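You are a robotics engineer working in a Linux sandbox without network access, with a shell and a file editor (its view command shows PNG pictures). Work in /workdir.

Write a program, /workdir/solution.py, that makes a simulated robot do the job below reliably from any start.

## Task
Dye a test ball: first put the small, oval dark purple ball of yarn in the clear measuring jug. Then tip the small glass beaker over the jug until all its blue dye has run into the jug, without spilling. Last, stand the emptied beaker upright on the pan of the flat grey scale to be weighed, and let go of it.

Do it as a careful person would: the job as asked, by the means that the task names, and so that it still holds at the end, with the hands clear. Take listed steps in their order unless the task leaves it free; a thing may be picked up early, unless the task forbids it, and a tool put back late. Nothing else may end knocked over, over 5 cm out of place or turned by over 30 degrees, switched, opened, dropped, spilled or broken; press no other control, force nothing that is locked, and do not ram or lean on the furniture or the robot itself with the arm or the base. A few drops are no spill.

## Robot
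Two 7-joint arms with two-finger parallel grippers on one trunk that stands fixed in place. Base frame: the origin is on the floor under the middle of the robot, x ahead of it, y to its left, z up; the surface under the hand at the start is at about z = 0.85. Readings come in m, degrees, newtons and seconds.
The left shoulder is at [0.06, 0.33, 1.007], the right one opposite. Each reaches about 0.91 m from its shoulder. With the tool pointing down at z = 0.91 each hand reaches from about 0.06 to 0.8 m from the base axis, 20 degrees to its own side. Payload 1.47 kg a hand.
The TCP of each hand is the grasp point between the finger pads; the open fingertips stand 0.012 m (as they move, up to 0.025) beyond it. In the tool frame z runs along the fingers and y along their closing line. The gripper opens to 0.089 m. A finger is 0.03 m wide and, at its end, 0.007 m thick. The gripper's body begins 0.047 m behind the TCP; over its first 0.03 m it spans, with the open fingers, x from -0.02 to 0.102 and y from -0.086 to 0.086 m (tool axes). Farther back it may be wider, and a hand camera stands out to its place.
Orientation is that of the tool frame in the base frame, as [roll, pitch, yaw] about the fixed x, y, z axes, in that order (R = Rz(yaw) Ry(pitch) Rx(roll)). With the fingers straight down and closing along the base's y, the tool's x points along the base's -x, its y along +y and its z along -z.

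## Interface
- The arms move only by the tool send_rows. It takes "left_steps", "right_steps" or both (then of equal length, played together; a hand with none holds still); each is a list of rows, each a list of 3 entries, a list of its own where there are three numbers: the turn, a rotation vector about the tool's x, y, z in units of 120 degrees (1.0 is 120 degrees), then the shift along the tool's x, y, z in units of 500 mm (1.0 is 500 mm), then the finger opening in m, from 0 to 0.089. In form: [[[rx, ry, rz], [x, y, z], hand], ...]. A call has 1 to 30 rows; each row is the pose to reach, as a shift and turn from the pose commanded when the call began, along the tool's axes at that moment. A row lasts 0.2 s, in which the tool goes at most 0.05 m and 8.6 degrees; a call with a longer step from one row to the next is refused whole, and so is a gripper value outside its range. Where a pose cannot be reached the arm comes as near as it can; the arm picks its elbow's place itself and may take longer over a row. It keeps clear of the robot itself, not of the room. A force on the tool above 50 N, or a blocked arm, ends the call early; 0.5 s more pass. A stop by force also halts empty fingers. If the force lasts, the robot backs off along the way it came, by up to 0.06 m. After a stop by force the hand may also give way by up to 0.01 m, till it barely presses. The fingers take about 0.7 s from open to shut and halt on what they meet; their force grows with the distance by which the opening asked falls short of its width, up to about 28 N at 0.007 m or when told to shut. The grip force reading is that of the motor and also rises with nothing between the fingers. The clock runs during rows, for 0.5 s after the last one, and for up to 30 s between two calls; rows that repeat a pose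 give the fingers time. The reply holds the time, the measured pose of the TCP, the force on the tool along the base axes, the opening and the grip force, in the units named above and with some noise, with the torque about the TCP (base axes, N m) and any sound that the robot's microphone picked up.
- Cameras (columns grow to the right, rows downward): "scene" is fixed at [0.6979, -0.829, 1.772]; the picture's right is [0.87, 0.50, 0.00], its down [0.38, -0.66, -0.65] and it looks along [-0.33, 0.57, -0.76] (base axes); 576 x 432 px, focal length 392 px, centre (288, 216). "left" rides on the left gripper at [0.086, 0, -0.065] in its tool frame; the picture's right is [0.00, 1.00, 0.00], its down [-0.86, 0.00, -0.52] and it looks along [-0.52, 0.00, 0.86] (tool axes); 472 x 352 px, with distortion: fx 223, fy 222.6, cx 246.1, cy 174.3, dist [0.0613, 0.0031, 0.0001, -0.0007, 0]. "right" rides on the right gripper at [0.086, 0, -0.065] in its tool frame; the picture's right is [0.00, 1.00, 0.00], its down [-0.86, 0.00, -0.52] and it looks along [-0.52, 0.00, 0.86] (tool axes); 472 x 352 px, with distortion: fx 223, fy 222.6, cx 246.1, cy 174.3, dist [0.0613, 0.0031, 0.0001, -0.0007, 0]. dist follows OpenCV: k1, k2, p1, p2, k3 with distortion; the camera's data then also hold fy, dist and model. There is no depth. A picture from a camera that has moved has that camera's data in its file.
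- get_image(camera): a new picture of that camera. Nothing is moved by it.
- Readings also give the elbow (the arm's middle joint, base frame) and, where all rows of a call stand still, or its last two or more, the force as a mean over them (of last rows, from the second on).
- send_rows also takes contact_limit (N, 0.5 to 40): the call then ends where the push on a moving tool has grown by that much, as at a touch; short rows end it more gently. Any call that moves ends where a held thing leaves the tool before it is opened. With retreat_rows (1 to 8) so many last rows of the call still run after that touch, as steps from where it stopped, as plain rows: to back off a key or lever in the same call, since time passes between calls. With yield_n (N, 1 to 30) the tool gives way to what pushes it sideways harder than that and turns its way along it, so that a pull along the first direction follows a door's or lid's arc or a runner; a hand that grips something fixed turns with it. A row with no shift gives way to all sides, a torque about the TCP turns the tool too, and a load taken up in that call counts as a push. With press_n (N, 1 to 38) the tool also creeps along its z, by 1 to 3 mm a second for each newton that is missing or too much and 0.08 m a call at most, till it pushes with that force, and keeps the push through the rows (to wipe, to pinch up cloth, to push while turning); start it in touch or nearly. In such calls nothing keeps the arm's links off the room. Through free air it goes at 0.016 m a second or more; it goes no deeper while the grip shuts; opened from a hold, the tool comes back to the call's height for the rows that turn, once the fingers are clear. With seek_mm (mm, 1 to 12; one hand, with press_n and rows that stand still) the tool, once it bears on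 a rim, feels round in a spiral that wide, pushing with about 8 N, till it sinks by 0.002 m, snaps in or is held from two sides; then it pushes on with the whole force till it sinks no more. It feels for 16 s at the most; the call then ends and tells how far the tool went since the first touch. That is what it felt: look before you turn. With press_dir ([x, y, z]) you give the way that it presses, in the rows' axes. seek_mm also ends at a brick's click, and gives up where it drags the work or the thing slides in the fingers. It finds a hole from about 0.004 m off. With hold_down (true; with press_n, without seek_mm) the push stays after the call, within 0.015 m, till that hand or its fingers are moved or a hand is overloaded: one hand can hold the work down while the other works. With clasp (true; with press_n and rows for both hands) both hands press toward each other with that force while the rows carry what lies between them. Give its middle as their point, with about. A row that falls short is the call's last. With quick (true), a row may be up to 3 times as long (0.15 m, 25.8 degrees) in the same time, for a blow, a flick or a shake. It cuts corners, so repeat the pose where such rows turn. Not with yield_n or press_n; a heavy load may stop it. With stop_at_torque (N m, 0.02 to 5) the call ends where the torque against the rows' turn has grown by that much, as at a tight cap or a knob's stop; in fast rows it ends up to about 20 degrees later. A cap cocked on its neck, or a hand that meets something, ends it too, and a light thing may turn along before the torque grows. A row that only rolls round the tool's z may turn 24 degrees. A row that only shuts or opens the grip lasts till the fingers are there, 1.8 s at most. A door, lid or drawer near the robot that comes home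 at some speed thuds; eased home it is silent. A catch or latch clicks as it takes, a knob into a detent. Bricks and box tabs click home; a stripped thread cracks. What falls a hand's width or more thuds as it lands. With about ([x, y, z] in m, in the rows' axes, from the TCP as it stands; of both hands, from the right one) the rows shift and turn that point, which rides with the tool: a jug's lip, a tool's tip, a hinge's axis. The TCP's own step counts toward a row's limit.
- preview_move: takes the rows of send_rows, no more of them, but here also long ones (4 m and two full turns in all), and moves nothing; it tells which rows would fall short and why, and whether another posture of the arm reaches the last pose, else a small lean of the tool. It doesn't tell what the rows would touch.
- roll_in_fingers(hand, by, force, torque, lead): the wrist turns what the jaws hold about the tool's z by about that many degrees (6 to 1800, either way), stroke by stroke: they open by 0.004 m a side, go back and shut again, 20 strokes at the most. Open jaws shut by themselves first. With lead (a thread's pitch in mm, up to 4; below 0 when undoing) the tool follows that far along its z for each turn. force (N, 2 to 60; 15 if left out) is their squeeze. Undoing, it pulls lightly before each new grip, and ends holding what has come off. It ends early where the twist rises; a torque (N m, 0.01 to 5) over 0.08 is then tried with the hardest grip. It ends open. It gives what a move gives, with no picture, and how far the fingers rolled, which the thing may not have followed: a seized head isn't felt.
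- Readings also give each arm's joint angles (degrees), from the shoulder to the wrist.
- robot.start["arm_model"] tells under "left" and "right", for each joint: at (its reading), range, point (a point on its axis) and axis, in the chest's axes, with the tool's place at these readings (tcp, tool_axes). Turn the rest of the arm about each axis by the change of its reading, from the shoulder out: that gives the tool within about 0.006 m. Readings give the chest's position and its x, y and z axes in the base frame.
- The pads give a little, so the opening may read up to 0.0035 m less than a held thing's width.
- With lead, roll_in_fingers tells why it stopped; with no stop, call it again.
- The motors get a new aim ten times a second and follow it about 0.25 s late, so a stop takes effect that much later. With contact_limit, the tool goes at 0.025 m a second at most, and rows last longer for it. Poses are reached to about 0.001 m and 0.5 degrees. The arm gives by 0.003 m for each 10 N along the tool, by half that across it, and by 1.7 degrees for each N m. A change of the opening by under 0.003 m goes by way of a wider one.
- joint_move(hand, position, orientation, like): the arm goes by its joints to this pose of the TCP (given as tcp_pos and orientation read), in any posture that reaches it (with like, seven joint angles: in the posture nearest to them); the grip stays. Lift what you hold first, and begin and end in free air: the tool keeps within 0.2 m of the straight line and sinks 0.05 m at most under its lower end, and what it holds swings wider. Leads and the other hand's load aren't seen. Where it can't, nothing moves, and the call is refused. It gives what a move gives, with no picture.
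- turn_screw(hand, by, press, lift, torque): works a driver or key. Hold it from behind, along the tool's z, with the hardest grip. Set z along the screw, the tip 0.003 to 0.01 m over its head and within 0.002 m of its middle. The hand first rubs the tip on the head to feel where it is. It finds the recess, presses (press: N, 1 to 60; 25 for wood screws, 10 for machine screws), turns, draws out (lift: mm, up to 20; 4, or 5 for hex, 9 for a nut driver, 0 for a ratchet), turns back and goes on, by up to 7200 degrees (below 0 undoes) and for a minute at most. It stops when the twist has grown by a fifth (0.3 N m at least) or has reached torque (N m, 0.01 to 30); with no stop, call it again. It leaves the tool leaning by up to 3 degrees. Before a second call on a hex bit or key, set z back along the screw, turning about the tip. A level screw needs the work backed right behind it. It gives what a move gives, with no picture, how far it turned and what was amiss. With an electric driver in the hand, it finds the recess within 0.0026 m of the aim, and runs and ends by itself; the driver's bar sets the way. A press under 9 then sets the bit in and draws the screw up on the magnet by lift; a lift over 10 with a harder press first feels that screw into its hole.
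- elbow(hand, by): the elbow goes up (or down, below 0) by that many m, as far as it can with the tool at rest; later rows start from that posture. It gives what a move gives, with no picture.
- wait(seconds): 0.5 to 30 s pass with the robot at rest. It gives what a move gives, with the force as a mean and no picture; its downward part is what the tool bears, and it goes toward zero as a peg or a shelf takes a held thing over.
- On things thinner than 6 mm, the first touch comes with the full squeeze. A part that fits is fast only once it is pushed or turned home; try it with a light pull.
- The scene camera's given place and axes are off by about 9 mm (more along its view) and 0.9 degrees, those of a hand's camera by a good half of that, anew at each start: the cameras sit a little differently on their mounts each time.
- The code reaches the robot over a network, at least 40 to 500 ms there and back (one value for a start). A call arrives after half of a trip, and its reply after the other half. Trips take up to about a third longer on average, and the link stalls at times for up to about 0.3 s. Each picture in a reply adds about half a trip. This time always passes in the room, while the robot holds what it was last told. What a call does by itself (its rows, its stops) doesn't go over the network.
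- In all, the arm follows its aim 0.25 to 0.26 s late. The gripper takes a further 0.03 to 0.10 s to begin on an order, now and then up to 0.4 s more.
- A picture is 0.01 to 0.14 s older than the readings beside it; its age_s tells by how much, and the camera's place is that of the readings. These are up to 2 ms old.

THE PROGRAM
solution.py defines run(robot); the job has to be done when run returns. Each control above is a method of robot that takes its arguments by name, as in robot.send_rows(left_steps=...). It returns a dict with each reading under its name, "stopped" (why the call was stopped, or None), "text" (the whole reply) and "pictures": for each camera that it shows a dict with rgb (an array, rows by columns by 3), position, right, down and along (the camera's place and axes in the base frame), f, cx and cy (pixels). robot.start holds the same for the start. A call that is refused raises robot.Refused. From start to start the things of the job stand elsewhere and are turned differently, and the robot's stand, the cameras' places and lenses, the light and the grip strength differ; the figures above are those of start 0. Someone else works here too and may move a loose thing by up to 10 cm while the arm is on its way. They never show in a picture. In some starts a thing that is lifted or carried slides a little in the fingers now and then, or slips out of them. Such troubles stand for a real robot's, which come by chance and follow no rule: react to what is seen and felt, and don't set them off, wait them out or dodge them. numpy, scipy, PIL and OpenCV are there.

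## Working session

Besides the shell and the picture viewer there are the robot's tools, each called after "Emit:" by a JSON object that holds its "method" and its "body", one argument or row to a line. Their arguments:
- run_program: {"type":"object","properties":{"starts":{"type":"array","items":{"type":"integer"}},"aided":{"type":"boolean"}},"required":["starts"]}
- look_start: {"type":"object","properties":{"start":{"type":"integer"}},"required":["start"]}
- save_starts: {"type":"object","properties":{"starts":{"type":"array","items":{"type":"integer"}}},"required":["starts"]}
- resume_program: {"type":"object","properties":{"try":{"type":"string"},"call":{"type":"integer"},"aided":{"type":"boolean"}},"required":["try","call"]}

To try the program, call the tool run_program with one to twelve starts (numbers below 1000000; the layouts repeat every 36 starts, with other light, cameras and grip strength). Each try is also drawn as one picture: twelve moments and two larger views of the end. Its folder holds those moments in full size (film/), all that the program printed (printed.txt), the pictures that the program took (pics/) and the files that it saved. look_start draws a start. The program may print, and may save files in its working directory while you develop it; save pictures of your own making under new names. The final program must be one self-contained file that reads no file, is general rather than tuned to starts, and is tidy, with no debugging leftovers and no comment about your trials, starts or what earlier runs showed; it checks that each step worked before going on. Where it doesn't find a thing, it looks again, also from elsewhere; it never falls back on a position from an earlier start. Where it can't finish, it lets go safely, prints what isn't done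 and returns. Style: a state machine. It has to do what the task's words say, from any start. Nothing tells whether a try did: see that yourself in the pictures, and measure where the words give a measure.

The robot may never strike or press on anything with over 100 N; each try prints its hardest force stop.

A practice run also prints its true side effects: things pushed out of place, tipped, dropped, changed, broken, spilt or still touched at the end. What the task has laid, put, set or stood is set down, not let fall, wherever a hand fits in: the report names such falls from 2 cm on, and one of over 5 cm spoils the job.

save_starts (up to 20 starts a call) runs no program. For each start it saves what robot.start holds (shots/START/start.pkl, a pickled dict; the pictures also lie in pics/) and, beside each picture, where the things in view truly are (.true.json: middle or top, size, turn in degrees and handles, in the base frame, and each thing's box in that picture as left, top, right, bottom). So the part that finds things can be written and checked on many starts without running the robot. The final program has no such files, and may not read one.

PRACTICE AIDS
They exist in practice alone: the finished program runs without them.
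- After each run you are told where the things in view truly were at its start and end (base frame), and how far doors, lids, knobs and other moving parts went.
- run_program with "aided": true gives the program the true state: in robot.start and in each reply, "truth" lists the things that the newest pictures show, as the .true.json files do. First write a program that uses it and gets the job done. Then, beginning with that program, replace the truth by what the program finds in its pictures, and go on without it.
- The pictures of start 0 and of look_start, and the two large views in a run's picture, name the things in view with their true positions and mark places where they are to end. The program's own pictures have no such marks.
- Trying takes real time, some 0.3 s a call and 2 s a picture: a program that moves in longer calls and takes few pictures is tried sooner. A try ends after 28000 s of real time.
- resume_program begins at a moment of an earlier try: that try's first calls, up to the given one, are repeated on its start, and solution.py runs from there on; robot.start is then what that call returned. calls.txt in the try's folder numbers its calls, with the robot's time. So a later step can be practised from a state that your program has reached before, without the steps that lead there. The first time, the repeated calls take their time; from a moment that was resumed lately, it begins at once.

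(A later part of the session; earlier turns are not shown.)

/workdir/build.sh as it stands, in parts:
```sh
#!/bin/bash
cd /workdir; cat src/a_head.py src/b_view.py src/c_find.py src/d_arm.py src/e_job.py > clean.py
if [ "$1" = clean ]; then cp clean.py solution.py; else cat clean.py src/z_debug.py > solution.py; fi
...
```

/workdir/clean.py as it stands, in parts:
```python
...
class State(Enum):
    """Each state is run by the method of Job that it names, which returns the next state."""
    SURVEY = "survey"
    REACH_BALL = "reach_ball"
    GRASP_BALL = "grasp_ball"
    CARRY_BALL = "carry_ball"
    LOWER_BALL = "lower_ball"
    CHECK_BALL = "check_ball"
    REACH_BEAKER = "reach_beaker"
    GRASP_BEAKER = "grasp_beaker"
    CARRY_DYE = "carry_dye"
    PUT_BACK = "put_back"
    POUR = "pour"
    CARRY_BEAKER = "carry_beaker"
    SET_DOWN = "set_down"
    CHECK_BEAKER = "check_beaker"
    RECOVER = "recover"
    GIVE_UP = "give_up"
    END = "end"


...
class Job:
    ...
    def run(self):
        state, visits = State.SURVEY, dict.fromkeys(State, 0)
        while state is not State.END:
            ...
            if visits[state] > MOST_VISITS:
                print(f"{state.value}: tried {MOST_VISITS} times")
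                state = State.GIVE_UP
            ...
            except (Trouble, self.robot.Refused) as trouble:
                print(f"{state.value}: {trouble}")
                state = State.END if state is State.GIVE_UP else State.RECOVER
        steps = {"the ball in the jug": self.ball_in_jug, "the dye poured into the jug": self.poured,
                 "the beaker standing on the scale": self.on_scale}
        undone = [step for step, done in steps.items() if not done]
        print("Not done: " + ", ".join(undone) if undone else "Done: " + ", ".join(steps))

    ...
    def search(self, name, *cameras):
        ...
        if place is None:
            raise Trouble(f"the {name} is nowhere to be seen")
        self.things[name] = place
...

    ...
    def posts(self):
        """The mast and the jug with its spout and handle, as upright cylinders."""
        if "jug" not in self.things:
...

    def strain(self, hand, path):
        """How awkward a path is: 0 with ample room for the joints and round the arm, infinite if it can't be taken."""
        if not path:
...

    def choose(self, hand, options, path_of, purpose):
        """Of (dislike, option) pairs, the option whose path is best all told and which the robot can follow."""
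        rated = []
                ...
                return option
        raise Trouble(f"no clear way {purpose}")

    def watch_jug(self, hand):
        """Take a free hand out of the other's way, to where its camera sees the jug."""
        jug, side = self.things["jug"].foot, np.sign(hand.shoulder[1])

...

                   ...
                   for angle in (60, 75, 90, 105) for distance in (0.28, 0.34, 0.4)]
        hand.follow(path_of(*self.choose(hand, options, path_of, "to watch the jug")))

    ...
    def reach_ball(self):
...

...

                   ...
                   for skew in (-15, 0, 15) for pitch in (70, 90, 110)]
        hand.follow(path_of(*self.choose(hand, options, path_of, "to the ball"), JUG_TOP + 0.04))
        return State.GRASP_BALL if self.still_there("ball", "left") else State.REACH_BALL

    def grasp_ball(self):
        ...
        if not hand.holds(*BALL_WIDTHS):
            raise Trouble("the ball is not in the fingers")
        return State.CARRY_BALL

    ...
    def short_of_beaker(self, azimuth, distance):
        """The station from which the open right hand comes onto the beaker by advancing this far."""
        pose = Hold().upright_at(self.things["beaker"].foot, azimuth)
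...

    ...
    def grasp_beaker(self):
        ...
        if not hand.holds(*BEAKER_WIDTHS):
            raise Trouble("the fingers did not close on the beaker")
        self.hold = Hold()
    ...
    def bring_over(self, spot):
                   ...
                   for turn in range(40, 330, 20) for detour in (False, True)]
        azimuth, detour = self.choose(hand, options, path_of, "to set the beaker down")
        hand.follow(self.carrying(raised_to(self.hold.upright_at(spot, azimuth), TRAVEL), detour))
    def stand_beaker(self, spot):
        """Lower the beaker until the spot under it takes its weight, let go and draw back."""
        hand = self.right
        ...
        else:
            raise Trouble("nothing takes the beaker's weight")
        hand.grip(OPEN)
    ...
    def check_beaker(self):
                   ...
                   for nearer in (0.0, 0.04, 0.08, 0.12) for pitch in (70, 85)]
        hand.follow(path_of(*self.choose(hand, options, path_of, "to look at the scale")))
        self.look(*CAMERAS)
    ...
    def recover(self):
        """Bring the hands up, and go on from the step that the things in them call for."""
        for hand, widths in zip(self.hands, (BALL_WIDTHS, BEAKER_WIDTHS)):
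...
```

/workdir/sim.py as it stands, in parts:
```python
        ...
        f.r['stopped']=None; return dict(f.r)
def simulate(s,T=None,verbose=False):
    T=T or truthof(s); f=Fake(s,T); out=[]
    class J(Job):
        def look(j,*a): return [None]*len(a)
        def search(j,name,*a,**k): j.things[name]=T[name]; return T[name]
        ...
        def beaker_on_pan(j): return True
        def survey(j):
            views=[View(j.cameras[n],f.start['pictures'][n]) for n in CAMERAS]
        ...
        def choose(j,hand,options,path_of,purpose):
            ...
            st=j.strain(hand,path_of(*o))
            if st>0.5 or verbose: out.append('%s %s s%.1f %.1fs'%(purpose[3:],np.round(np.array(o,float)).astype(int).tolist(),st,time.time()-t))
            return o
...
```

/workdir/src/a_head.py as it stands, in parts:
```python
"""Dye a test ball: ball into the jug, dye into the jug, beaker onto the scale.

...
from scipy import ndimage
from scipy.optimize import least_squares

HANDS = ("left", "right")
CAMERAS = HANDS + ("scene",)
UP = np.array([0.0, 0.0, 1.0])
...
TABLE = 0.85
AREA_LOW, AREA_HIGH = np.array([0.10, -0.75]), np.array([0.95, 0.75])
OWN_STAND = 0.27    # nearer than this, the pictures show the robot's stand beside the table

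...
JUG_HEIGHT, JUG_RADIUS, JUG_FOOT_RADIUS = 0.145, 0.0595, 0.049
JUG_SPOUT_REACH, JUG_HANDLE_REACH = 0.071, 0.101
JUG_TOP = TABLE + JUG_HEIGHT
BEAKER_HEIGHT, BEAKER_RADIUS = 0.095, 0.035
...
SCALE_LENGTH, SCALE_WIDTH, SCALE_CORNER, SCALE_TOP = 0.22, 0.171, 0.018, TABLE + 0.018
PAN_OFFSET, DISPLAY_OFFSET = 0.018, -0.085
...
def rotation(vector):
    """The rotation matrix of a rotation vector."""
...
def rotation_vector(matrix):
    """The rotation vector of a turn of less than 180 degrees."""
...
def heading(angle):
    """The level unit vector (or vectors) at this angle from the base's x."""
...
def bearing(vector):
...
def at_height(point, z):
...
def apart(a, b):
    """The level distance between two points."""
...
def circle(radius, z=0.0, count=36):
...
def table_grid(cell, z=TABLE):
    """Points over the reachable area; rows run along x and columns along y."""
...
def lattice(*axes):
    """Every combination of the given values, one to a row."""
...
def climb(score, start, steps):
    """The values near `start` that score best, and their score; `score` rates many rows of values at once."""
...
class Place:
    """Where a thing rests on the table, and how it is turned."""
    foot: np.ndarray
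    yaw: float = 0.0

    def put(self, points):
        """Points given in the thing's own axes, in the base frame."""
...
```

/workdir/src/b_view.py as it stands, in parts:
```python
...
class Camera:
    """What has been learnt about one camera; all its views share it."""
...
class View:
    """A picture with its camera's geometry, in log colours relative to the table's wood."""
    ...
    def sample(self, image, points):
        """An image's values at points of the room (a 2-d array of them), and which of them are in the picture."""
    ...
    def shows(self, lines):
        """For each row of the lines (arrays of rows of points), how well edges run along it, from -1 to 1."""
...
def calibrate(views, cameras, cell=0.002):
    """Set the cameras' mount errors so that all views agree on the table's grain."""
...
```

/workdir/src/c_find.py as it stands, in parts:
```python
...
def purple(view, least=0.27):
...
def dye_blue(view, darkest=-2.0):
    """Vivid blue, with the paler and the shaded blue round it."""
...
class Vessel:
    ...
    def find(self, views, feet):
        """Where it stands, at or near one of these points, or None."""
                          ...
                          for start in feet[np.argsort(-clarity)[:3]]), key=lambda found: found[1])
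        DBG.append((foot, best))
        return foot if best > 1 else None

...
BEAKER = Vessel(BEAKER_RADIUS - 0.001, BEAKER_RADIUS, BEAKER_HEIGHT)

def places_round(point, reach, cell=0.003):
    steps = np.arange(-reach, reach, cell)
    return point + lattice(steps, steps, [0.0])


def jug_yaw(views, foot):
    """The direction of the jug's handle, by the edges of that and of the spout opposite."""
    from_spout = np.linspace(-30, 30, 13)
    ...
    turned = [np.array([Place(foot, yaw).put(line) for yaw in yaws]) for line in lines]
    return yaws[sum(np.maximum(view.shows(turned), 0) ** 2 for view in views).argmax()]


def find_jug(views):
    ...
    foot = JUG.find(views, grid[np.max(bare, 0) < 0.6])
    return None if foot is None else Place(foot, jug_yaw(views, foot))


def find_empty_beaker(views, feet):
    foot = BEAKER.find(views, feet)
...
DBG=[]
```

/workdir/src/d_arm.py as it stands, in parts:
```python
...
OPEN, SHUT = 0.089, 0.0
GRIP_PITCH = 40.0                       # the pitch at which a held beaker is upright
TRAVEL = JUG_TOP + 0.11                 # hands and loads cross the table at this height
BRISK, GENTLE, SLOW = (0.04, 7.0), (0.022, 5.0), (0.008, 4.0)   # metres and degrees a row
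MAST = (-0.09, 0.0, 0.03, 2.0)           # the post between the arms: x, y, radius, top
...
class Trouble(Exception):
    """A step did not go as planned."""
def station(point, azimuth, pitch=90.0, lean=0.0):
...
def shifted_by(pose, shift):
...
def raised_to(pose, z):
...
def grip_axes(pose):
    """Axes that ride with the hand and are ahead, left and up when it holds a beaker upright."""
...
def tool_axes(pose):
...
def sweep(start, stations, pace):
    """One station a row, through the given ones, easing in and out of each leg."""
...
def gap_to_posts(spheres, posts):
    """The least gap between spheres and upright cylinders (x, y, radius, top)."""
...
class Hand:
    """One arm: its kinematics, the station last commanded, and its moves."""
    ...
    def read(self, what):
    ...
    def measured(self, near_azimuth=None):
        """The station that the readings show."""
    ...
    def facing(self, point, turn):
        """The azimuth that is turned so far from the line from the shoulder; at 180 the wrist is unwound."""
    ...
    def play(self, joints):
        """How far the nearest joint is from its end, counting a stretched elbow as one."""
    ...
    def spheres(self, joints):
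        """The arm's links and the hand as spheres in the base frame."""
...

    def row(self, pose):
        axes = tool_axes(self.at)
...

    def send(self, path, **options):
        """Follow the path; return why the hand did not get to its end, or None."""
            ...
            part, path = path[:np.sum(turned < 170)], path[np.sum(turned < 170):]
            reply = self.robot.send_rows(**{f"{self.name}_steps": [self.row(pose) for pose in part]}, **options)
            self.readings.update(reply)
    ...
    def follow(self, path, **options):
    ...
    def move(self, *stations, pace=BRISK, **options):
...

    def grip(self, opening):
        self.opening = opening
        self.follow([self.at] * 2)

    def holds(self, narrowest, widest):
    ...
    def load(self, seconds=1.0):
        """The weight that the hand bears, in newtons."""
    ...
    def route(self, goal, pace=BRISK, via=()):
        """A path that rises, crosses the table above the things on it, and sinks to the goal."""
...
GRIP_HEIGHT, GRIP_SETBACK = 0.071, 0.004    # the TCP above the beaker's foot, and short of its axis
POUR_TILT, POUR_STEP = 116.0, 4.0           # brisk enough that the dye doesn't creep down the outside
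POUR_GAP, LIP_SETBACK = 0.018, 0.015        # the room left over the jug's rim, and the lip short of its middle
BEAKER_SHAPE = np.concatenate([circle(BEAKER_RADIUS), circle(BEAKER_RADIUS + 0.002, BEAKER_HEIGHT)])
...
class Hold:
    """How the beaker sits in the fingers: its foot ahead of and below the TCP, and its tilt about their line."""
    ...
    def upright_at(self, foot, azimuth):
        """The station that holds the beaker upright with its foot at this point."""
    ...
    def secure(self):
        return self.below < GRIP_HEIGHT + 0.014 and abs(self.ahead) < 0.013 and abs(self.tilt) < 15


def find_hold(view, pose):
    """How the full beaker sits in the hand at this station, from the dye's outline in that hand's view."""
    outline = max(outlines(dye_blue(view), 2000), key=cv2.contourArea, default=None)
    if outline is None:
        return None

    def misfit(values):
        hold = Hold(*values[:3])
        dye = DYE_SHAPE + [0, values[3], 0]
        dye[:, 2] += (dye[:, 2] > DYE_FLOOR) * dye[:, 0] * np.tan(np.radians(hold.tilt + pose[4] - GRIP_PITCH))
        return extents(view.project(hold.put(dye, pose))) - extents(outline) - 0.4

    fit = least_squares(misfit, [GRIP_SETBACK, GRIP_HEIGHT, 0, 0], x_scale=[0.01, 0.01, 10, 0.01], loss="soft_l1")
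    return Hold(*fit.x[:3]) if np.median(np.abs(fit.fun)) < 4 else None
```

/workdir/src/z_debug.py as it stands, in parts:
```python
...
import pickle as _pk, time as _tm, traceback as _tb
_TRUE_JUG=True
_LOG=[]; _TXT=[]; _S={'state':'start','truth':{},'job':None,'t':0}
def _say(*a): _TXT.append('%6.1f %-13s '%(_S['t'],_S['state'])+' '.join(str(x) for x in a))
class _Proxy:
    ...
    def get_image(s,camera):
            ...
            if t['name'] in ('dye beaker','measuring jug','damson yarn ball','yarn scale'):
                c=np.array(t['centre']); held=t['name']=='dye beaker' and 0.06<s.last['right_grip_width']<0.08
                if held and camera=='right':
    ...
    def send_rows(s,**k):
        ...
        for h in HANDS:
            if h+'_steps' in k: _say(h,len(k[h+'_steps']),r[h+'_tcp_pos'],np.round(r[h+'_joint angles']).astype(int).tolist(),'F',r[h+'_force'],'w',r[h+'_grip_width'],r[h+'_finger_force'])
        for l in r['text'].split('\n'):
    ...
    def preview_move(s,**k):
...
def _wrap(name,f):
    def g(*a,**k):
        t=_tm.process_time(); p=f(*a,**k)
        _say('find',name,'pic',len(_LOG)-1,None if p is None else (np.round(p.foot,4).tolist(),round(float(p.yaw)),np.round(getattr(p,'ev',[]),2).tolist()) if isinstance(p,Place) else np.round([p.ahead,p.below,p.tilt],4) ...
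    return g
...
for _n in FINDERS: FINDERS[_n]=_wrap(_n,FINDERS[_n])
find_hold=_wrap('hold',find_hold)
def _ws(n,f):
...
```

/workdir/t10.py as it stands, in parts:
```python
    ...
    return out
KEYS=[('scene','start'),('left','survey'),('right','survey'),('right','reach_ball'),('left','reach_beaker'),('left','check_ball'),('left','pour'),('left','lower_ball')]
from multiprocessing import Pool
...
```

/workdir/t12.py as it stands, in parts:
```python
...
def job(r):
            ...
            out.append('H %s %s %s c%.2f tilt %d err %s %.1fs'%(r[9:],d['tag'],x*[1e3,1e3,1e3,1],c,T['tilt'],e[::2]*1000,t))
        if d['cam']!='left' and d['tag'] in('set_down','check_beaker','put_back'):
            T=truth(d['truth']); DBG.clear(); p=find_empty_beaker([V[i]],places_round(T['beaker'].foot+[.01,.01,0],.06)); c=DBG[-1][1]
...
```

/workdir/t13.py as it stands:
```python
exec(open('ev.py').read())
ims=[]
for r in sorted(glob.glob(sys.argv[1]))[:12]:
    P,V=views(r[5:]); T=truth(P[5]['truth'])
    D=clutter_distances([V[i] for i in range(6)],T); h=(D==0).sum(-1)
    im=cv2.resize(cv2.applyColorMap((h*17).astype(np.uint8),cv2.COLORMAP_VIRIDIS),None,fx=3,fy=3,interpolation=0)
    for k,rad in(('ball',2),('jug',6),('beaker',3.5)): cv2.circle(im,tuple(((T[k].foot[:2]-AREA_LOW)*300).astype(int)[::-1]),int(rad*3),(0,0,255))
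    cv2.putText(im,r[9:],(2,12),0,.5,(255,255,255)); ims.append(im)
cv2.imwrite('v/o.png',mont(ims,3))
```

View /workdir/v/o.png

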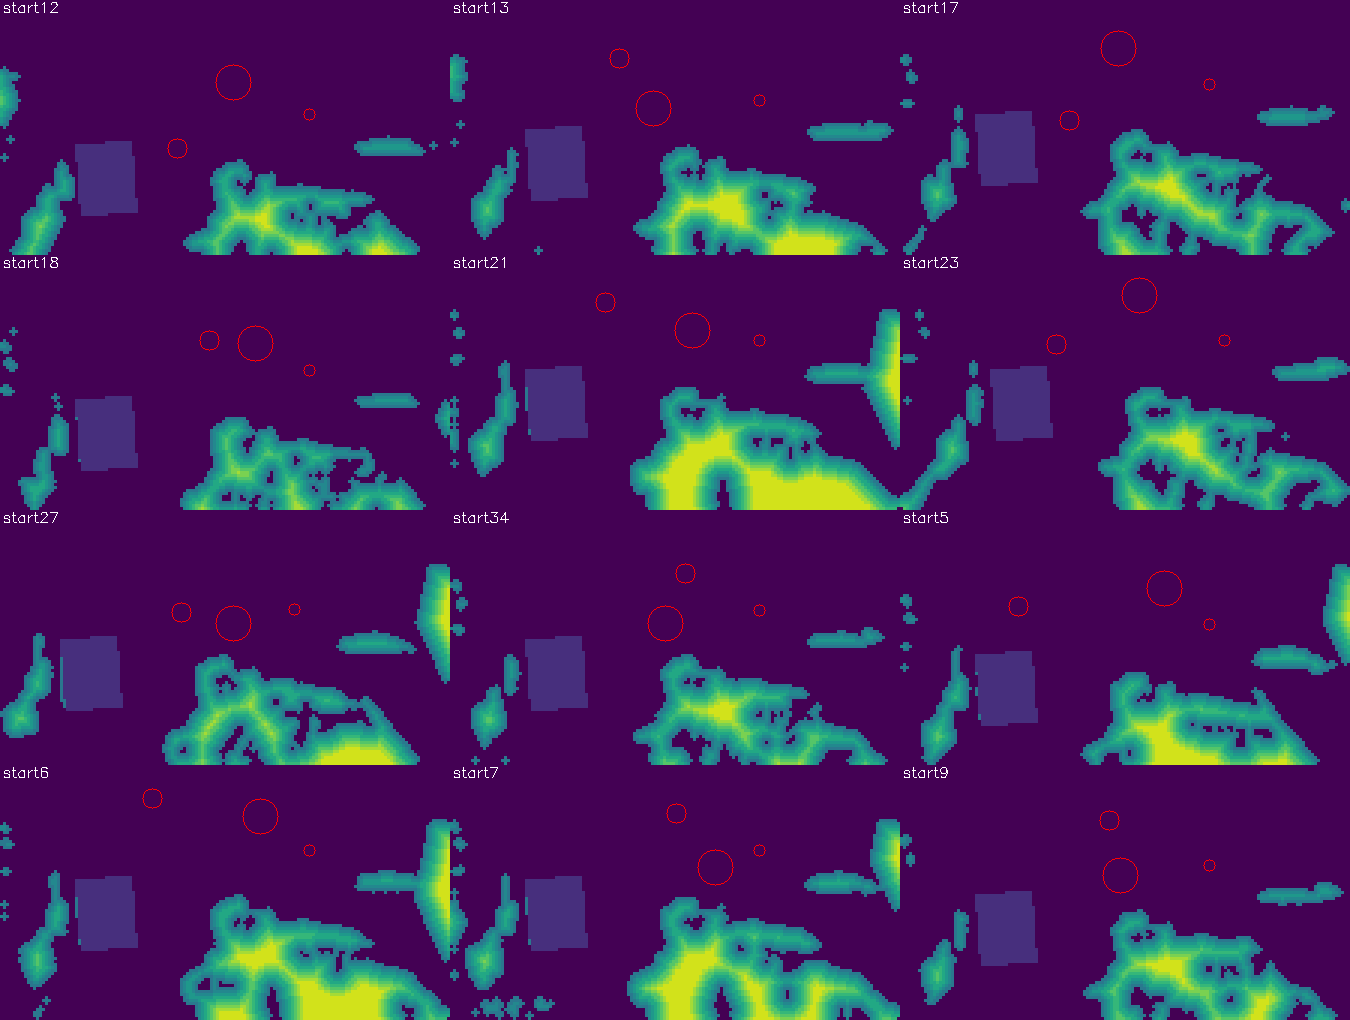

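```bash
cd /workdir; python3 - <<'E'
import sim,re
for s in (34,35,30,6,2,7,9,18,32,12,24,19,0):
    t=sim.simulate(s,verbose=True)[1]; print(s,re.sub(r' 0\.\ds','',t[t.index('the beaker'):]))
E
grep -h "set the beaker down" runs/01[01]*/log.txt | awk '{print $9,$10}' | tr '\n' ' '
```

```text
34 the beaker [335, 40] s0.0; pour [335, 0, 0] s0.0
35 the beaker [323, 40] s0.0; pour [340, 0, 0] s0.0
30 the beaker [85, 40] s0.0; pour [187, 0, 0] s0.0
6 the beaker [130, 40] s0.0; pour [165, 0, 0] s0.0
2 the beaker [142, 40] s0.0; pour [159, 0, 0] s0.0
7 the beaker [144, 40] s0.1; pour [130, 0, 0] s0.0
9 the beaker [106, 40] s0.0; pour [98, 0, 0] s0.0
18 the beaker [125, 40] s0.0; pour [152, 0, 0] s0.0
32 the beaker [117, 40] s0.0; pour [113, 0, 0] s0.0
12 the beaker [58, 40] s0.0; pour [89, 0, 0] s0.0
24 the beaker [55, 40] s0.0; pour [110, 0, 0] s0.0
19 the beaker [105, 40] s0.0; pour [109, 0, 0] s0.0
0 the beaker [78, 40] s0.0; pour [143, 0, 0] s0.0
[278.43, 1.0] [32.63, 0.0] [38.28, 0.0] [29.05, 0.0] [34.18, 0.0] [33.29, 0.0] [58.29, 0.0] [273.92, 1.0] [32.71, 0.0] [37.8, 0.0] [125.83, 0.0] [274.16, 1.0] [33.0, 0.0] [32.9, 0.0] [33.33, 0.0] 
```

```bash
cd /workdir; python3 - <<'E'
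s=open('src/a_head.py').read()
s=s.replace("from scipy.optimize import least_squares\n","from scipy.optimize import least_squares\nfrom scipy.spatial.transform import Rotation\n")
s=s.replace('''    """Where a thing rests on the table, and how it is turned."""
    foot: np.ndarray
    yaw: float = 0.0
''','''    """Where a thing rests, how it is turned, and how clearly that turn showed."""
    foot: np.ndarray
    yaw: float = 0.0
    yaw_clarity: float = 0.0
''')
open('src/a_head.py','w').write(s)

s=open('src/c_find.py').read()
s=s.replace('''def places_round(point, reach, cell=0.003):
    steps = np.arange(-reach, reach, cell)
    return point + lattice(steps, steps, [0.0])


def jug_yaw(views, foot):
    """The direction of the jug's handle, by the edges of that and of the spout opposite."""''','''def turned_jug(views, foot):
    """The jug at this point, turned so that its own x runs along the handle and away from the spout."""''')
s=s.replace('''    return yaws[sum(np.maximum(view.shows(turned), 0) ** 2 for view in views).argmax()]
''','''    clarity = sum(np.maximum(view.shows(turned), 0) ** 2 for view in views)
    return Place(foot, yaws[clarity.argmax()], clarity.max() - np.percentile(clarity, 90))
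''').replace("Place(foot, jug_yaw(views, foot))","turned_jug(views, foot)")
a=s.index("def find_empty_beaker")
s=s[:a]+'''def over_scale(points, scale, margin=0.0):
    offsets = abs((points - scale.foot) @ rotation(scale.yaw * UP))[..., :2]
    return (offsets < [SCALE_LENGTH / 2 + margin, SCALE_WIDTH / 2 + margin]).all(-1)


def find_empty_beaker(views, near, scale):
    """The empty beaker by its edges, standing on the table or the scale near this point."""
    steps = np.arange(-0.18, 0.18, 0.003)
    feet = at_height(near, TABLE) + lattice(steps, steps, [0.0])
    feet[over_scale(feet, scale), 2] = SCALE_TOP
    foot = BEAKER.find(views, feet)
    return None if foot is None else Place(foot)


def scale_has_left(views, scale):
    """Whether bare wood shows where the scale was, which tells even when an arm hides most of it."""
    top = scale.put(lattice(np.linspace(-0.09, 0.09, 10), np.linspace(-0.07, 0.07, 8), [SCALE_TOP - TABLE]))
    return any(view.sample(view.bare, top[None])[0].mean() > 0.12 for view in views)


def share_in_jug(view, mask, jug, height):
    """How much of the jug's inside, at this height, the mask covers."""
    return view.sample(mask, jug.put([circle(radius, height) for radius in (0.01, 0.02, 0.03, 0.04)]))[0].mean()


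def clutter_distances(views, things, cell=0.01):
    """A grid over the table of the distance to whatever else lies on it: all that hides the wood from every view."""
    grid = table_grid(cell)
    hidden = grid[..., 0] > OWN_STAND
    for view in views:
        smooth = cv2.blur(abs(view.light - cv2.blur(view.light, (7, 7))), (9, 9)) < 0.06
        hidden &= view.sample(cv2.blur(view.bare * 1.0, (5, 5)) * smooth, grid)[0] < 0.7
    for name, reach in (("ball", 0.055), ("beaker", 0.065), ("jug", 0.11)):
        hidden &= np.linalg.norm(grid - things[name].foot, axis=-1) > reach
    hidden = ndimage.binary_fill_holes(ndimage.binary_opening(hidden & ~over_scale(grid, things["scale"], 0.025)))
    height = np.minimum(0.04 + ndimage.distance_transform_edt(hidden) * cell, 0.14) * hidden
    height[over_scale(grid, things["scale"], cell)] = SCALE_TOP - TABLE
    return ndimage.distance_transform_edt(np.arange(0, 0.3, cell) >= height[..., None]) * cell
'''
s=s.replace("        DBG.append((foot, best))\n","")
open('src/c_find.py','w').write(s)

s=open('src/d_arm.py').read()
a=s.index("    def row(self"); b=s.index("    def send(")
s=s[:a]+'''    def rows(self, path):
        """A path as the robot's rows; a turn that goes on past 180 degrees keeps its direction."""
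        axes, turn, rows = tool_axes(self.at), np.zeros(3), []
        for pose in path:
            last, turn = turn, rotation_vector(axes.T @ tool_axes(pose))
            if np.linalg.norm(turn - last) > 180:
                turn *= 1 - 360 / np.linalg.norm(turn)
            rows.append([(turn / 120).tolist(), ((pose - self.at)[:3] @ axes / 0.5).tolist(), self.opening])
        return {f"{self.name}_steps": rows}

    def reaches(self, path):
        """Whether the robot itself says that it can follow the path."""
        picks = [self.at, *path][::-(len(path) // 30 + 1)][::-1]
        return "fall short" not in self.robot.preview_move(**self.rows(picks))["text"]

'''+s[b:]
s=s.replace('''**{f"{self.name}_steps": [self.row(pose) for pose in part]}''','**self.rows(part)')
s=s.replace("POUR_TILT, POUR_STEP = 116.0, 4.0 ","POUR_TILT, POUR_STEP = 120.0, 4.0 ")
s=s.replace("POUR_GAP, LIP_SETBACK","DRY_ROWS = 10                               # no dye runs out during so many rows of the pour\nPOUR_GAP, LIP_SETBACK")
s=s.replace("abs(self.ahead) < 0.013 and abs(self.tilt) < 15","abs(self.ahead) < 0.014 and abs(self.tilt) < 18")
a=s.index("def find_hold")
s=s[:a]+'''def find_hold(view, pose):
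    """How the beaker sits in the hand at this station, from its edges in that hand's view; None if they don't show."""
    def clarity(rows):
        feet = rows[:, :3] * [1, 1, -1]
        turns = grip_axes(pose) @ Rotation.from_euler("y", rows[:, 3:], degrees=True).as_matrix()
        edges = BEAKER.edges((view.place - pose[:3]) @ turns - feet)
        return view.shows([pose[:3] + (feet[:, None] + edge) @ turns.transpose(0, 2, 1) for edge in edges])

    rows = lattice(np.arange(-0.011, 0.022, 0.003), (-0.002, 0, 0.002), np.arange(0.056, 0.104, 0.0015),
                   np.arange(-27, 22, 3.0))
    fits = [climb(clarity, start, (0.0015, 0.001, 0.001, 1.5)) for start in rows[np.argsort(-clarity(rows))[:8]]]
    (ahead, _, below, tilt), best = max(fits, key=lambda fit: fit[1])
    return Hold(ahead, below, tilt) if best > 0.33 else None
'''
open('src/d_arm.py','w').write(s)
E
cat > src/e_job.py <<'E'


# ---------------------------------------------------------------- the job

class State(Enum):
    """Each state is run by the method of Job that it names, which returns the next state."""
    SURVEY = "survey"
    REACH_BALL = "reach_ball"
    GRASP_BALL = "grasp_ball"
    CARRY_BALL = "carry_ball"
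    LOWER_BALL = "lower_ball"
    CHECK_BALL = "check_ball"
    REACH_BEAKER = "reach_beaker"
    GRASP_BEAKER = "grasp_beaker"
    CARRY_DYE = "carry_dye"
    PUT_BACK = "put_back"
    POUR = "pour"
    CHECK_DYE = "check_dye"
    CARRY_BEAKER = "carry_beaker"
    SET_DOWN = "set_down"
    CHECK_BEAKER = "check_beaker"
    RECOVER = "recover"
    GIVE_UP = "give_up"
    END = "end"


MOST_VISITS = 4
FINDERS = {"ball": find_ball, "jug": find_jug, "beaker": find_beaker, "scale": find_scale}
BALL_WIDTHS, BEAKER_WIDTHS = (0.01, 0.066), (0.06, 0.08)    # what the fingers read on each
BALL_OPENING, BALL_GRIP = 0.076, TABLE + 0.035
BALL_RELEASE = JUG_TOP - 0.022                              # as deep as the knuckles let the fingers into the jug
STANDOFF = 0.095                                            # the open fingers come onto the beaker from this far
TOUCH = 3.0                                                 # newtons
SAME_PLACE, ON_PAN = 0.008, 0.035
LOOKOUTS = {
    "left": [station((0.35, 0.14, 1.26), 180, 110), station((0.45, 0.40, 1.24), 200, 115),
             station((0.48, 0.12, 1.20), 150, 100)],
    "right": [station((0.37, -0.20, 1.26), 180, 112), station((0.55, -0.40, 1.22), 170, 120),
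              station((0.46, -0.16, 1.20), 210, 100)],
}


class Job:
    def __init__(self, robot):
        self.robot = robot
        readings = dict(robot.start)
        self.left, self.right = self.hands = [Hand(robot, name, readings) for name in HANDS]
        self.cameras = {name: Camera() for name in CAMERAS}
        self.views = {name: View(self.cameras[name], robot.start["pictures"][name]) for name in CAMERAS}
        self.surveyed = [self.views[name] for name in HANDS]
        self.things = {}
        self.clutter = None
        self.hold = Hold()
        self.pour_side = 0.0
        self.ball_in_jug = self.emptied = self.dye_in_jug = self.on_scale = False

    def run(self):
        state, visits = State.SURVEY, dict.fromkeys(State, 0)
        while state is not State.END:
            visits[state] += 1
            if visits[state] > MOST_VISITS:
                print(f"{state.value}: tried {MOST_VISITS} times")
                state = State.GIVE_UP
            try:
                state = getattr(self, state.value)()
            except (Trouble, self.robot.Refused) as trouble:
                print(f"{state.value}: {trouble}")
                state = State.END if state is State.GIVE_UP else State.RECOVER
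        steps = {"the ball in the jug": self.ball_in_jug, "the dye poured into the jug": self.dye_in_jug,
                 "the beaker standing on the scale": self.on_scale}
        undone = [step for step, done in steps.items() if not done]
        print("Not done: " + ", ".join(undone) if undone else "Done: " + ", ".join(steps))

    # -- looking

    def look(self):
        for name, camera in self.cameras.items():
            self.views[name] = View(camera, self.robot.get_image(camera=name)["pictures"][name])

    def recalibrate(self, *views):
        calibrate([*views, *self.surveyed], list(self.cameras.values()))

    def sight(self, name):
        """Whether the latest views show a thing; if so, its place is noted."""
        views, before = list(self.views.values()), self.things.get(name)
        if name == "beaker" and self.emptied:
            place = find_empty_beaker(views, before.foot, self.things["scale"])
        else:
            place = FINDERS[name](views)
        if place is None:
            return False
        if before and apart(place.foot, before.foot) < SAME_PLACE and before.yaw_clarity > place.yaw_clarity:
            place = Place(place.foot, before.yaw, before.yaw_clarity)
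        self.things[name] = place
        return True

    def search(self, name):
        """Find a thing in the latest views, and failing that from each lookout that a free hand can get to."""
        lookouts = [(hand, LOOKOUTS[hand.name][i]) for i in range(3) for hand in self.hands if hand.opening != SHUT]
        while not self.sight(name):
            if not lookouts:
                raise Trouble(f"the {name} is nowhere to be seen")
            hand, lookout = lookouts.pop(0)
            if self.strain(hand, hand.route(lookout)) < np.inf:
                hand.follow(hand.route(lookout))
                self.look()
        return self.things[name]

    def as_expected(self, target, *others):
        """Look again; tell whether the target shows where it was and none of the others shows elsewhere."""
        before = dict(self.things)
        self.look()
        seen = [name for name in (target, *others) if self.sight(name)]
        return target in seen and all(apart(self.things[name].foot, before[name].foot) < SAME_PLACE for name in seen)

    def scale_as_expected(self):
        before = self.pan()
        if self.sight("scale"):
            return apart(self.pan(), before) < 2 * SAME_PLACE
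        return not scale_has_left(self.views.values(), self.things["scale"])

    def measure_hold(self):
        """Note how the beaker now sits in the fingers."""
        if not self.right.holds(*BEAKER_WIDTHS):
            raise Trouble("the beaker is no longer in the fingers")
        self.hold = find_hold(self.views["right"], self.right.measured()) or self.hold

    def pan(self):
        return self.things["scale"].put([PAN_OFFSET, 0, SCALE_TOP - TABLE])

    # -- planning

    def posts(self):
        """The mast and the jug with its spout and handle, as upright cylinders."""
        if "jug" not in self.things:
            return [MAST]
        parts = ((0, JUG_RADIUS), (0.02 - JUG_SPOUT_REACH, 0.02), (0.07, 0.014), (JUG_HANDLE_REACH - 0.012, 0.015))
        return [MAST] + [(*self.things["jug"].put([out, 0, 0])[:2], radius, JUG_TOP) for out, radius in parts]

    def strain(self, hand, path):
        """How awkward a path is: 0 with ample room for the joints and round the arm, infinite if it can't be taken."""
        if not path:
            return 0.0
        postures = hand.postures(path)
        if postures is None:
            return np.inf
        links, palm = (np.concatenate(part) for part in zip(*map(hand.spheres, postures[::-2])))
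        whole = np.concatenate([links, palm])
        other = self.left if hand is self.right else self.right
        beside = np.concatenate(other.spheres(other.read("joint angles")))
        gaps = [gap_to_posts(whole, self.posts()),
                gap_to_posts(palm, [(*arm.shoulder[:2], 0.07, arm.shoulder[2] + 0.06) for arm in self.hands]),
                (np.linalg.norm(whole[:, None, :3] - beside[:, :3], axis=-1) - whole[:, 3:] - beside[:, 3]).min(),
                (links[:, 2] - links[:, 3]).min() - TABLE]
        if self.clutter is not None:
            cells = (whole[:, :3] - at_height(AREA_LOW, TABLE)).T / 0.01
            gaps.append((ndimage.map_coordinates(self.clutter, cells, order=1, cval=1.0) - whole[:, 3]).min())
        if "beaker" in self.things and self.right.opening != SHUT:
            beaker = self.things["beaker"].foot
            post = (*beaker[:2], BEAKER_RADIUS + 0.005, beaker[2] + BEAKER_HEIGHT)
            gaps.append(gap_to_posts(whole if hand is self.left else links, [post]))
        if min(gaps) < 0.004:
            return np.inf
        swing = np.abs(np.diff(postures, axis=0, prepend=postures[:1])).max()
        shortfalls = (1 - min(gaps) / 0.04, 1 - hand.play(postures) / 15, swing / 15 - 1)
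        return 4 * sum(max(shortfall, 0) ** 2 for shortfall in shortfalls)

    def choose(self, hand, options, path_of, purpose):
        """Of (dislike, option) pairs, the option whose path is best all told and which the robot can follow."""
        queue = sorted((dislike, False, option) for dislike, option in options)
        while queue and queue[0][0] < np.inf:
            cost, rated, option = heappop(queue)
            if not rated:
                heappush(queue, (cost + self.strain(hand, path_of(*option)), True, option))
            elif hand.reaches(path_of(*option)):
                return option
        raise Trouble(f"no clear way {purpose}")

    # -- moves that several states share

    def watch_jug(self, hand):
        """Take a free hand out of the other's way, to where its camera sees the jug."""
        jug, side = self.things["jug"].foot, np.sign(hand.shoulder[1])

        def path_of(angle, distance):
            point = at_height(jug + distance * heading(side * angle), JUG_TOP + 0.26)
            goal = station(point, 180 + side * angle, 72)
            return hand.route(goal) if np.abs(goal - hand.at).max() > 0.02 else []

        options = [(abs(angle - 75) / 100 + abs(distance - 0.34) * 5, (angle, distance))
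                   for angle in (45, 60, 75, 90, 105, 120) for distance in (0.28, 0.34, 0.4)]
        hand.follow(path_of(*self.choose(hand, options, path_of, "to watch the jug")))

    def hover_over_jug(self):
        """Bring the left hand over the jug, turned so that it can also sink to it."""
        hand, jug = self.left, self.things["jug"].foot

        def path_of(turn, pitch, z=JUG_TOP + 0.065):
            return hand.route(station(at_height(jug, z), hand.facing(jug, turn), pitch), GENTLE)

        options = [(abs(turn - 180) / 200 + abs(pitch - 90) / 20, (turn, pitch))
                   for turn in (120, 150, 180, 210, 240) for pitch in (90, 105, 120)]
        hand.follow(path_of(*self.choose(hand, options, path_of, "to the jug"), TRAVEL))

    def beaker_approach(self, azimuth, pitch):
        """The stations by which the open right hand comes from above, at this pitch, down onto the beaker."""
        grip = Hold().upright_at(self.things["beaker"].foot, azimuth)
        short = shifted_by(grip, -STANDOFF * tool_axes(grip)[:, 2])
        above = station(at_height(short, TRAVEL), azimuth, pitch)
        return [above, (above + short) / 2, short, (short + grip) / 2, grip]

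    def carrying(self, goal, detour):
        """A path for the beaker; with a detour it turns near the shoulder, where the wrist has room."""
        hand = self.right
        near = at_height(hand.shoulder + 0.33 * heading(bearing(goal[:3] + hand.at[:3] - 2 * hand.shoulder)), TRAVEL)
        return hand.route(goal, GENTLE, [station(near, *hand.at[3:]), station(near, *goal[3:])] if detour else [])

    def bring_over(self, spot):
        """Carry the beaker over a spot, turned so that the hand can set it down there and draw back to the robot."""
        hand = self.right

        def path_of(azimuth, detour):
            goal = self.hold.upright_at(spot, azimuth)
            back = shifted_by(goal, -STANDOFF * tool_axes(goal)[:, 2])
            return self.carrying(goal, detour) + sweep(goal, [back, raised_to(back, TRAVEL)], BRISK)

        options = [(abs(hand.facing(spot, turn) - hand.at[3]) / 500 + detour / 2 - heading(turn)[0],
                    (hand.facing(spot, turn), detour)) for turn in range(40, 330, 20) for detour in (False, True)]
        azimuth, detour = self.choose(hand, options, path_of, "to set the beaker down")
        hand.follow(self.carrying(raised_to(self.hold.upright_at(spot, azimuth), TRAVEL), detour))

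    def stand_beaker(self, spot):
        """Lower the beaker until the spot under it takes its weight, let go and draw back."""
        hand = self.right
        goal = self.hold.upright_at(spot, hand.at[3])
        hand.move(shifted_by(goal, 0.025 * UP), pace=GENTLE)
        for _ in range(4):
            hand.send(sweep(hand.at, [shifted_by(goal, -0.012 * UP)], CREEP), contact_limit=TOUCH)
            if hand.load() < 0.45:
                break
        else:
            raise Trouble("nothing takes the beaker's weight")
        self.things["beaker"] = Place(spot)
        hand.grip(OPEN)
        back = shifted_by(hand.at, -STANDOFF * tool_axes(hand.at)[:, 2])
        hand.move(back, raised_to(back, TRAVEL), pace=GENTLE)

    def overlook_pan(self, distance):
        """Point the right hand's camera down at the pan, from this far short of it."""
        hand, pan = self.right, self.pan()

        def path_of(azimuth, nearer, pitch, detour):
            point = pan - nearer * heading(hand.facing(pan, 0)) - distance * heading(azimuth)
            return self.carrying(station(at_height(point, TRAVEL + distance / 3), azimuth, pitch), detour)

        options = [(abs(azimuth - hand.at[3]) / 300 + nearer * 3 + (85 - pitch) / 40 + detour / 2,
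                    (azimuth, nearer, pitch, detour))
                   for azimuth in (hand.facing(pan, 40), hand.facing(pan, 300))
                   for nearer in (0.0, 0.04, 0.08, 0.12) for pitch in (70, 85) for detour in (False, True)]
        hand.follow(path_of(*self.choose(hand, options, path_of, "to look at the scale")))
        self.look()

    # -- states

    def survey(self):
        for hand in sorted(self.hands, key=lambda hand: -abs(hand.at[1])):
            hand.follow(hand.route(LOOKOUTS[hand.name][0]))
        self.look()
        self.surveyed[2:] = self.views.values()
        self.recalibrate()
        for name in [name for name in FINDERS if not self.sight(name)]:
            self.search(name)
        self.clutter = clutter_distances(self.surveyed, self.things)
        return State.REACH_BALL

    def reach_ball(self):
        hand = self.left
        self.search("jug")
        ball = self.search("ball")
        self.watch_jug(self.right)
        hand.opening = BALL_OPENING

        def path_of(azimuth, pitch, z=BALL_GRIP):
            return hand.route(station(at_height(ball.foot, z), azimuth, pitch))

        options = [(abs(azimuth + skew - hand.facing(ball.foot, 180)) / 300 + abs(skew) / 30 + abs(pitch - 90) / 40,
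                    (azimuth + skew, pitch))
                   for azimuth in ball.yaw % 180 + np.array([-180, 0, 180, 360])
                   for skew in range(-60, 61, 15) for pitch in (55, 70, 90, 110, 125)]
        hand.follow(path_of(*self.choose(hand, options, path_of, "to the ball"), JUG_TOP + 0.05))
        return State.GRASP_BALL if self.as_expected("ball", "jug", "beaker") else State.REACH_BALL

    def grasp_ball(self):
        hand = self.left
        for z in (BALL_GRIP + 0.06, BALL_GRIP):
            hand.move(station(at_height(self.things["ball"].foot, z), *hand.at[3:]), contact_limit=TOUCH)
            if not self.as_expected("ball", "jug", "beaker"):
                hand.rise()
                self.look()
                return State.REACH_BALL
        hand.grip(SHUT)
        hand.rise()
        if not hand.holds(*BALL_WIDTHS):
            raise Trouble("the ball is not in the fingers")
        return State.CARRY_BALL

    def carry_ball(self):
        self.search("jug")
        self.watch_jug(self.right)
        self.hover_over_jug()
        return State.LOWER_BALL if self.as_expected("jug") else State.CARRY_BALL

    def lower_ball(self):
        hand = self.left
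        for z in (JUG_TOP + 0.055, BALL_RELEASE):
            hand.move(station(at_height(self.things["jug"].foot, z), *hand.at[3:]), contact_limit=TOUCH)
            if not self.as_expected("jug"):
                hand.rise()
                self.look()
                return State.CARRY_BALL
        hand.grip(hand.read("grip_width") + 0.025)
        hand.rise()
        return State.CHECK_BALL

    def check_ball(self):
        self.hover_over_jug()
        self.left.grip(OPEN)
        if not self.as_expected("jug"):
            self.search("jug")
            self.watch_jug(self.right)
            return State.CHECK_BALL
        view = self.views["left"]
        self.ball_in_jug = share_in_jug(view, purple(view, 0.15), self.things["jug"], 0.025) > 0.1
        return State.REACH_BEAKER if self.ball_in_jug else State.REACH_BALL

    def reach_beaker(self):
        hand = self.right
        self.search("jug")
        self.watch_jug(self.left)
        self.look()
        beaker = self.search("beaker").foot
        self.watch_jug(self.left)

        def path_of(azimuth, pitch):
            above, *down = self.beaker_approach(azimuth, pitch)
            return hand.route(above) + sweep(above, down + [raised_to(down[-1], TRAVEL)], BRISK)

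        options = [(abs(turn - 85) / 250 + (pitch == 90) / 20, (hand.facing(beaker, turn), pitch))
                   for turn in range(25, 345, 15) for pitch in (65, 90)]
        hand.follow(hand.route(self.beaker_approach(*self.choose(hand, options, path_of, "to the beaker"))[0]))
        return State.GRASP_BEAKER if self.as_expected("beaker", "jug") else State.REACH_BEAKER

    def grasp_beaker(self):
        hand = self.right
        azimuth, pitch = hand.at[3:5]
        for step in range(1, 5):
            hand.move(self.beaker_approach(azimuth, pitch)[step], contact_limit=TOUCH)
            if not self.as_expected("beaker", "jug"):
                hand.rise()
                return State.REACH_BEAKER
            if step == 2:    # the table's grain from close by tells the camera's shift from its turn
                self.recalibrate(self.views["right"])
                self.sight("beaker")
        hand.grip(SHUT)
        if not hand.holds(*BEAKER_WIDTHS):
            raise Trouble("the fingers did not close on the beaker")
        self.hold = Hold()
        hand.rise(SLOW)
        self.look()
        return State.CARRY_BEAKER if self.emptied else State.CARRY_DYE

    def carry_dye(self):
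        hand = self.right
        self.measure_hold()
        if not self.hold.secure:
            return State.PUT_BACK
        jug = self.search("jug")
        self.watch_jug(self.left)

        def path_of(azimuth, side, detour):
            pouring = self.hold.pouring(jug, azimuth, side)
            return self.carrying(pouring[0], detour) + pouring

        options = [(abs(hand.facing(jug.foot, turn) - hand.at[3]) / 300 + abs(side) / 100 + detour / 2,
                    (hand.facing(jug.foot, turn), side, detour))
                   for turn in range(40, 330, 20) for side in (-55, -30, 0, 30, 55) for detour in (False, True)]
        azimuth, self.pour_side, detour = self.choose(hand, options, path_of, "to pour")
        hand.follow(self.carrying(raised_to(self.hold.pouring(jug, azimuth, self.pour_side)[0], TRAVEL), detour))
        in_place = self.as_expected("jug")
        self.measure_hold()
        return State.POUR if in_place and self.hold.secure else State.CARRY_DYE

    def put_back(self):
        spot = self.things["beaker"].foot
        self.bring_over(spot)
        self.look()
        self.measure_hold()
        self.stand_beaker(spot)
        return State.REACH_BEAKER

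    def pour(self):
        hand, azimuth = self.right, self.right.at[3]
        pouring = self.hold.pouring(self.things["jug"], azimuth, self.pour_side)
        hand.follow(sweep(hand.at, pouring[:1], SLOW) + pouring[1:DRY_ROWS + 1])
        if not self.as_expected("jug"):
            raise Trouble("the jug is no longer under the beaker")
        self.measure_hold()
        pouring = self.hold.pouring(self.things["jug"], azimuth, self.pour_side)
        hand.follow(sweep(hand.at, [pouring[DRY_ROWS]], SLOW) + pouring[DRY_ROWS + 1:])
        hand.load(DRAIN_SECONDS)
        rises = np.minimum(np.arange(len(pouring)) * 0.001, 0.015)
        hand.follow([shifted_by(pose, rise * UP) for pose, rise in zip(pouring[::-1], rises)])
        return State.CHECK_DYE

    def check_dye(self):
        self.look()
        self.measure_hold()
        view = self.views["right"]
        floor = self.hold.put([circle(radius, 0.003) for radius in (0.01, 0.02, 0.027)], self.right.at)
        self.emptied = view.sample(dye_blue(view), floor)[0].mean() < 0.6
        if not self.emptied:
            return State.CARRY_DYE
        self.dye_in_jug = any(share_in_jug(view, (view.blue > 0.42) & (view.red < -0.2), self.things["jug"], 0.012) > 0.2
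                              for view in self.views.values())
        return State.CARRY_BEAKER

    def carry_beaker(self):
        if not self.sight("scale") and not self.scale_as_expected():
            self.overlook_pan(0.15)
            self.search("scale")
        self.bring_over(self.pan())
        return State.SET_DOWN

    def set_down(self):
        for height in (0.13, 0.04):
            self.right.move(self.hold.upright_at(self.pan() + height * UP, self.right.at[3]), pace=GENTLE)
            self.look()
            self.measure_hold()
            if not self.scale_as_expected():
                return State.CARRY_BEAKER
        self.stand_beaker(self.pan())
        return State.CHECK_BEAKER

    def check_beaker(self):
        self.overlook_pan(0.02)
        self.on_scale = apart(self.search("beaker").foot, self.pan()) < ON_PAN
        return State.END if self.on_scale else State.REACH_BEAKER

    def recover(self):
        """Bring the hands up, and go on from the step that the things in them call for."""
        has_ball, has_beaker = self.left.holds(*BALL_WIDTHS), self.right.holds(*BEAKER_WIDTHS)
        if has_beaker:
            self.right.move(station(at_height(self.right.at, TRAVEL), self.right.at[3], GRIP_PITCH - self.hold.tilt),
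                            pace=GENTLE)
        elif self.right.opening == SHUT:
            self.things["beaker"] = Place(at_height(self.right.at, TABLE))
        for hand, full in zip(self.hands, (has_ball, has_beaker)):
            hand.rise()
            if not full and hand.opening != OPEN:
                hand.grip(OPEN)
        if self.clutter is None:
            return State.SURVEY
        self.look()
        if not self.ball_in_jug:
            if has_ball:
                return State.CARRY_BALL
            on_table = self.sight("ball") and apart(self.things["ball"].foot, self.things["jug"].foot) > JUG_RADIUS
            return State.REACH_BALL if on_table else State.CHECK_BALL
        if has_beaker:
            return State.CARRY_BEAKER if self.emptied else State.CHECK_DYE
        near_pan = self.emptied and apart(self.things["beaker"].foot, self.pan()) < SCALE_LENGTH / 2
        return State.CHECK_BEAKER if near_pan else State.REACH_BEAKER

    def give_up(self):
        """Put what the hands hold back where it was taken from."""
        if self.left.holds(*BALL_WIDTHS):
            spot = at_height(self.things["ball"].foot, BALL_GRIP + 0.005)
            goal = station(spot, self.left.facing(spot, 180))
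            self.left.follow(self.left.route(raised_to(goal, TRAVEL), GENTLE))
            self.left.send(sweep(self.left.at, [goal], GENTLE), contact_limit=TOUCH)
            self.left.grip(BALL_OPENING)
        if self.right.holds(*BEAKER_WIDTHS):
            self.put_back()
        for hand in self.hands:
            hand.rise()
        return State.END


def run(robot):
    Job(robot).run()
E
python3 - <<'E'
s=open('/workdir/src/d_arm.py').read()
s=s.replace("BRISK, GENTLE, SLOW = (0.04, 7.0), (0.022, 5.0), (0.008, 4.0)   # metres and degrees a row","BRISK, GENTLE, SLOW, CREEP = (0.04, 7.0), (0.022, 5.0), (0.008, 4.0), (0.003, 1.0)     # metres and degrees a row")
s=s.replace('''    def grip(self, opening):
        self.opening = opening
''','''    def rise(self, pace=GENTLE):
        self.move(raised_to(self.at, max(self.at[2], TRAVEL)), pace=pace)

    def grip(self, opening):
        self.opening = min(float(opening), OPEN)
''')
s=s.replace("POUR_GAP, LIP_SETBACK","DRAIN_SECONDS = 3.0\nPOUR_GAP, LIP_SETBACK")
open('/workdir/src/d_arm.py','w').write(s)

s=open('/workdir/src/z_debug.py').read()
s=s.replace("_TRUE_JUG=True","_TRUE_JUG=False").replace("find_hold=_wrap('hold',find_hold)","find_hold=_wrap('hold',find_hold); find_empty_beaker=_wrap('empty',find_empty_beaker)\n_sj=share_in_jug\ndef share_in_jug(*a):\n    r=_sj(*a); _say('share %.2f'%r); return r")
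s=s.replace(",np.round(getattr(p,'ev',[]),2).tolist())",",round(float(p.yaw_clarity),2))")
open('/workdir/src/z_debug.py','w').write(s)

s=open('/workdir/sim.py').read()
a=s.index("        def look(j"); b=s.index("        def survey(j")
s=s[:a]+'''        def look(j): pass
        def sight(j,name):
            if not(name=='beaker' and j.emptied): j.things[name]=T[name]
            return True
        def measure_hold(j): pass
        def recalibrate(j,*a): pass
        def check_dye(j): j.emptied=j.dye_in_jug=True; return State.CARRY_BEAKER
'''+s[b:]
s=s.replace("def simulate(","S.share_in_jug=lambda *a:1\ndef simulate(").replace("out[:7]","out[:14]").replace("if st>0.5 or verbose:","if st>0.5 or verbose and 'watch' not in purpose:")
open('/workdir/sim.py','w').write(s)
E
./build.sh;  time OMP_NUM_THREADS=1 python3 sim.py | grep -v "| *$"; python3 t13.py 'runs/011_start[12]*'
```

```text
multiprocessing.pool.RemoteTraceback: 
"""
Traceback (most recent call last):
  File "/workdir/sim.py", line 66, in simulate
    with contextlib.redirect_stdout(b): J(f).run()
                                        ~~~~~~~~^^
  File "/workdir/clean.py", line 765, in run
    state = getattr(self, state.value)()
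  File "/workdir/clean.py", line 980, in reach_ball
    self.watch_jug(self.right)
    ~~~~~~~~~~~~~~^^^^^^^^^^^^
  File "/workdir/clean.py", line 892, in watch_jug
    hand.follow(path_of(*self.choose(hand, options, path_of, "to watch the jug")))
                         ~~~~~~~~~~~^^^^^^^^^^^^^^^^^^^^^^^^^^^^^^^^^^^^^^^^^^^^
  File "/workdir/sim.py", line 60, in choose
    t=time.time(); o=Job.choose(j,hand,options,path_of,purpose)
                     ~~~~~~~~~~^^^^^^^^^^^^^^^^^^^^^^^^^^^^^^^^
  File "/workdir/clean.py", line 872, in choose
    cost, rated, option = heappop(queue)
                          ^^^^^^^
NameError: name 'heappop' is not defined
"""

The above exception was the direct cause of the following exception:

Traceback (most recent call last):
  File "/workdir/sim.py", line 81, in <module>
    for ok,t in p.imap(simulate,ss): print('ok  ' if ok else 'FAIL',t)
                ~~~~~~^^^^^^^^^^^^^
NameError: name 'heappop' is not defined

real	0m0.588s
user	0m0.581s
sys	0m0.111s
```

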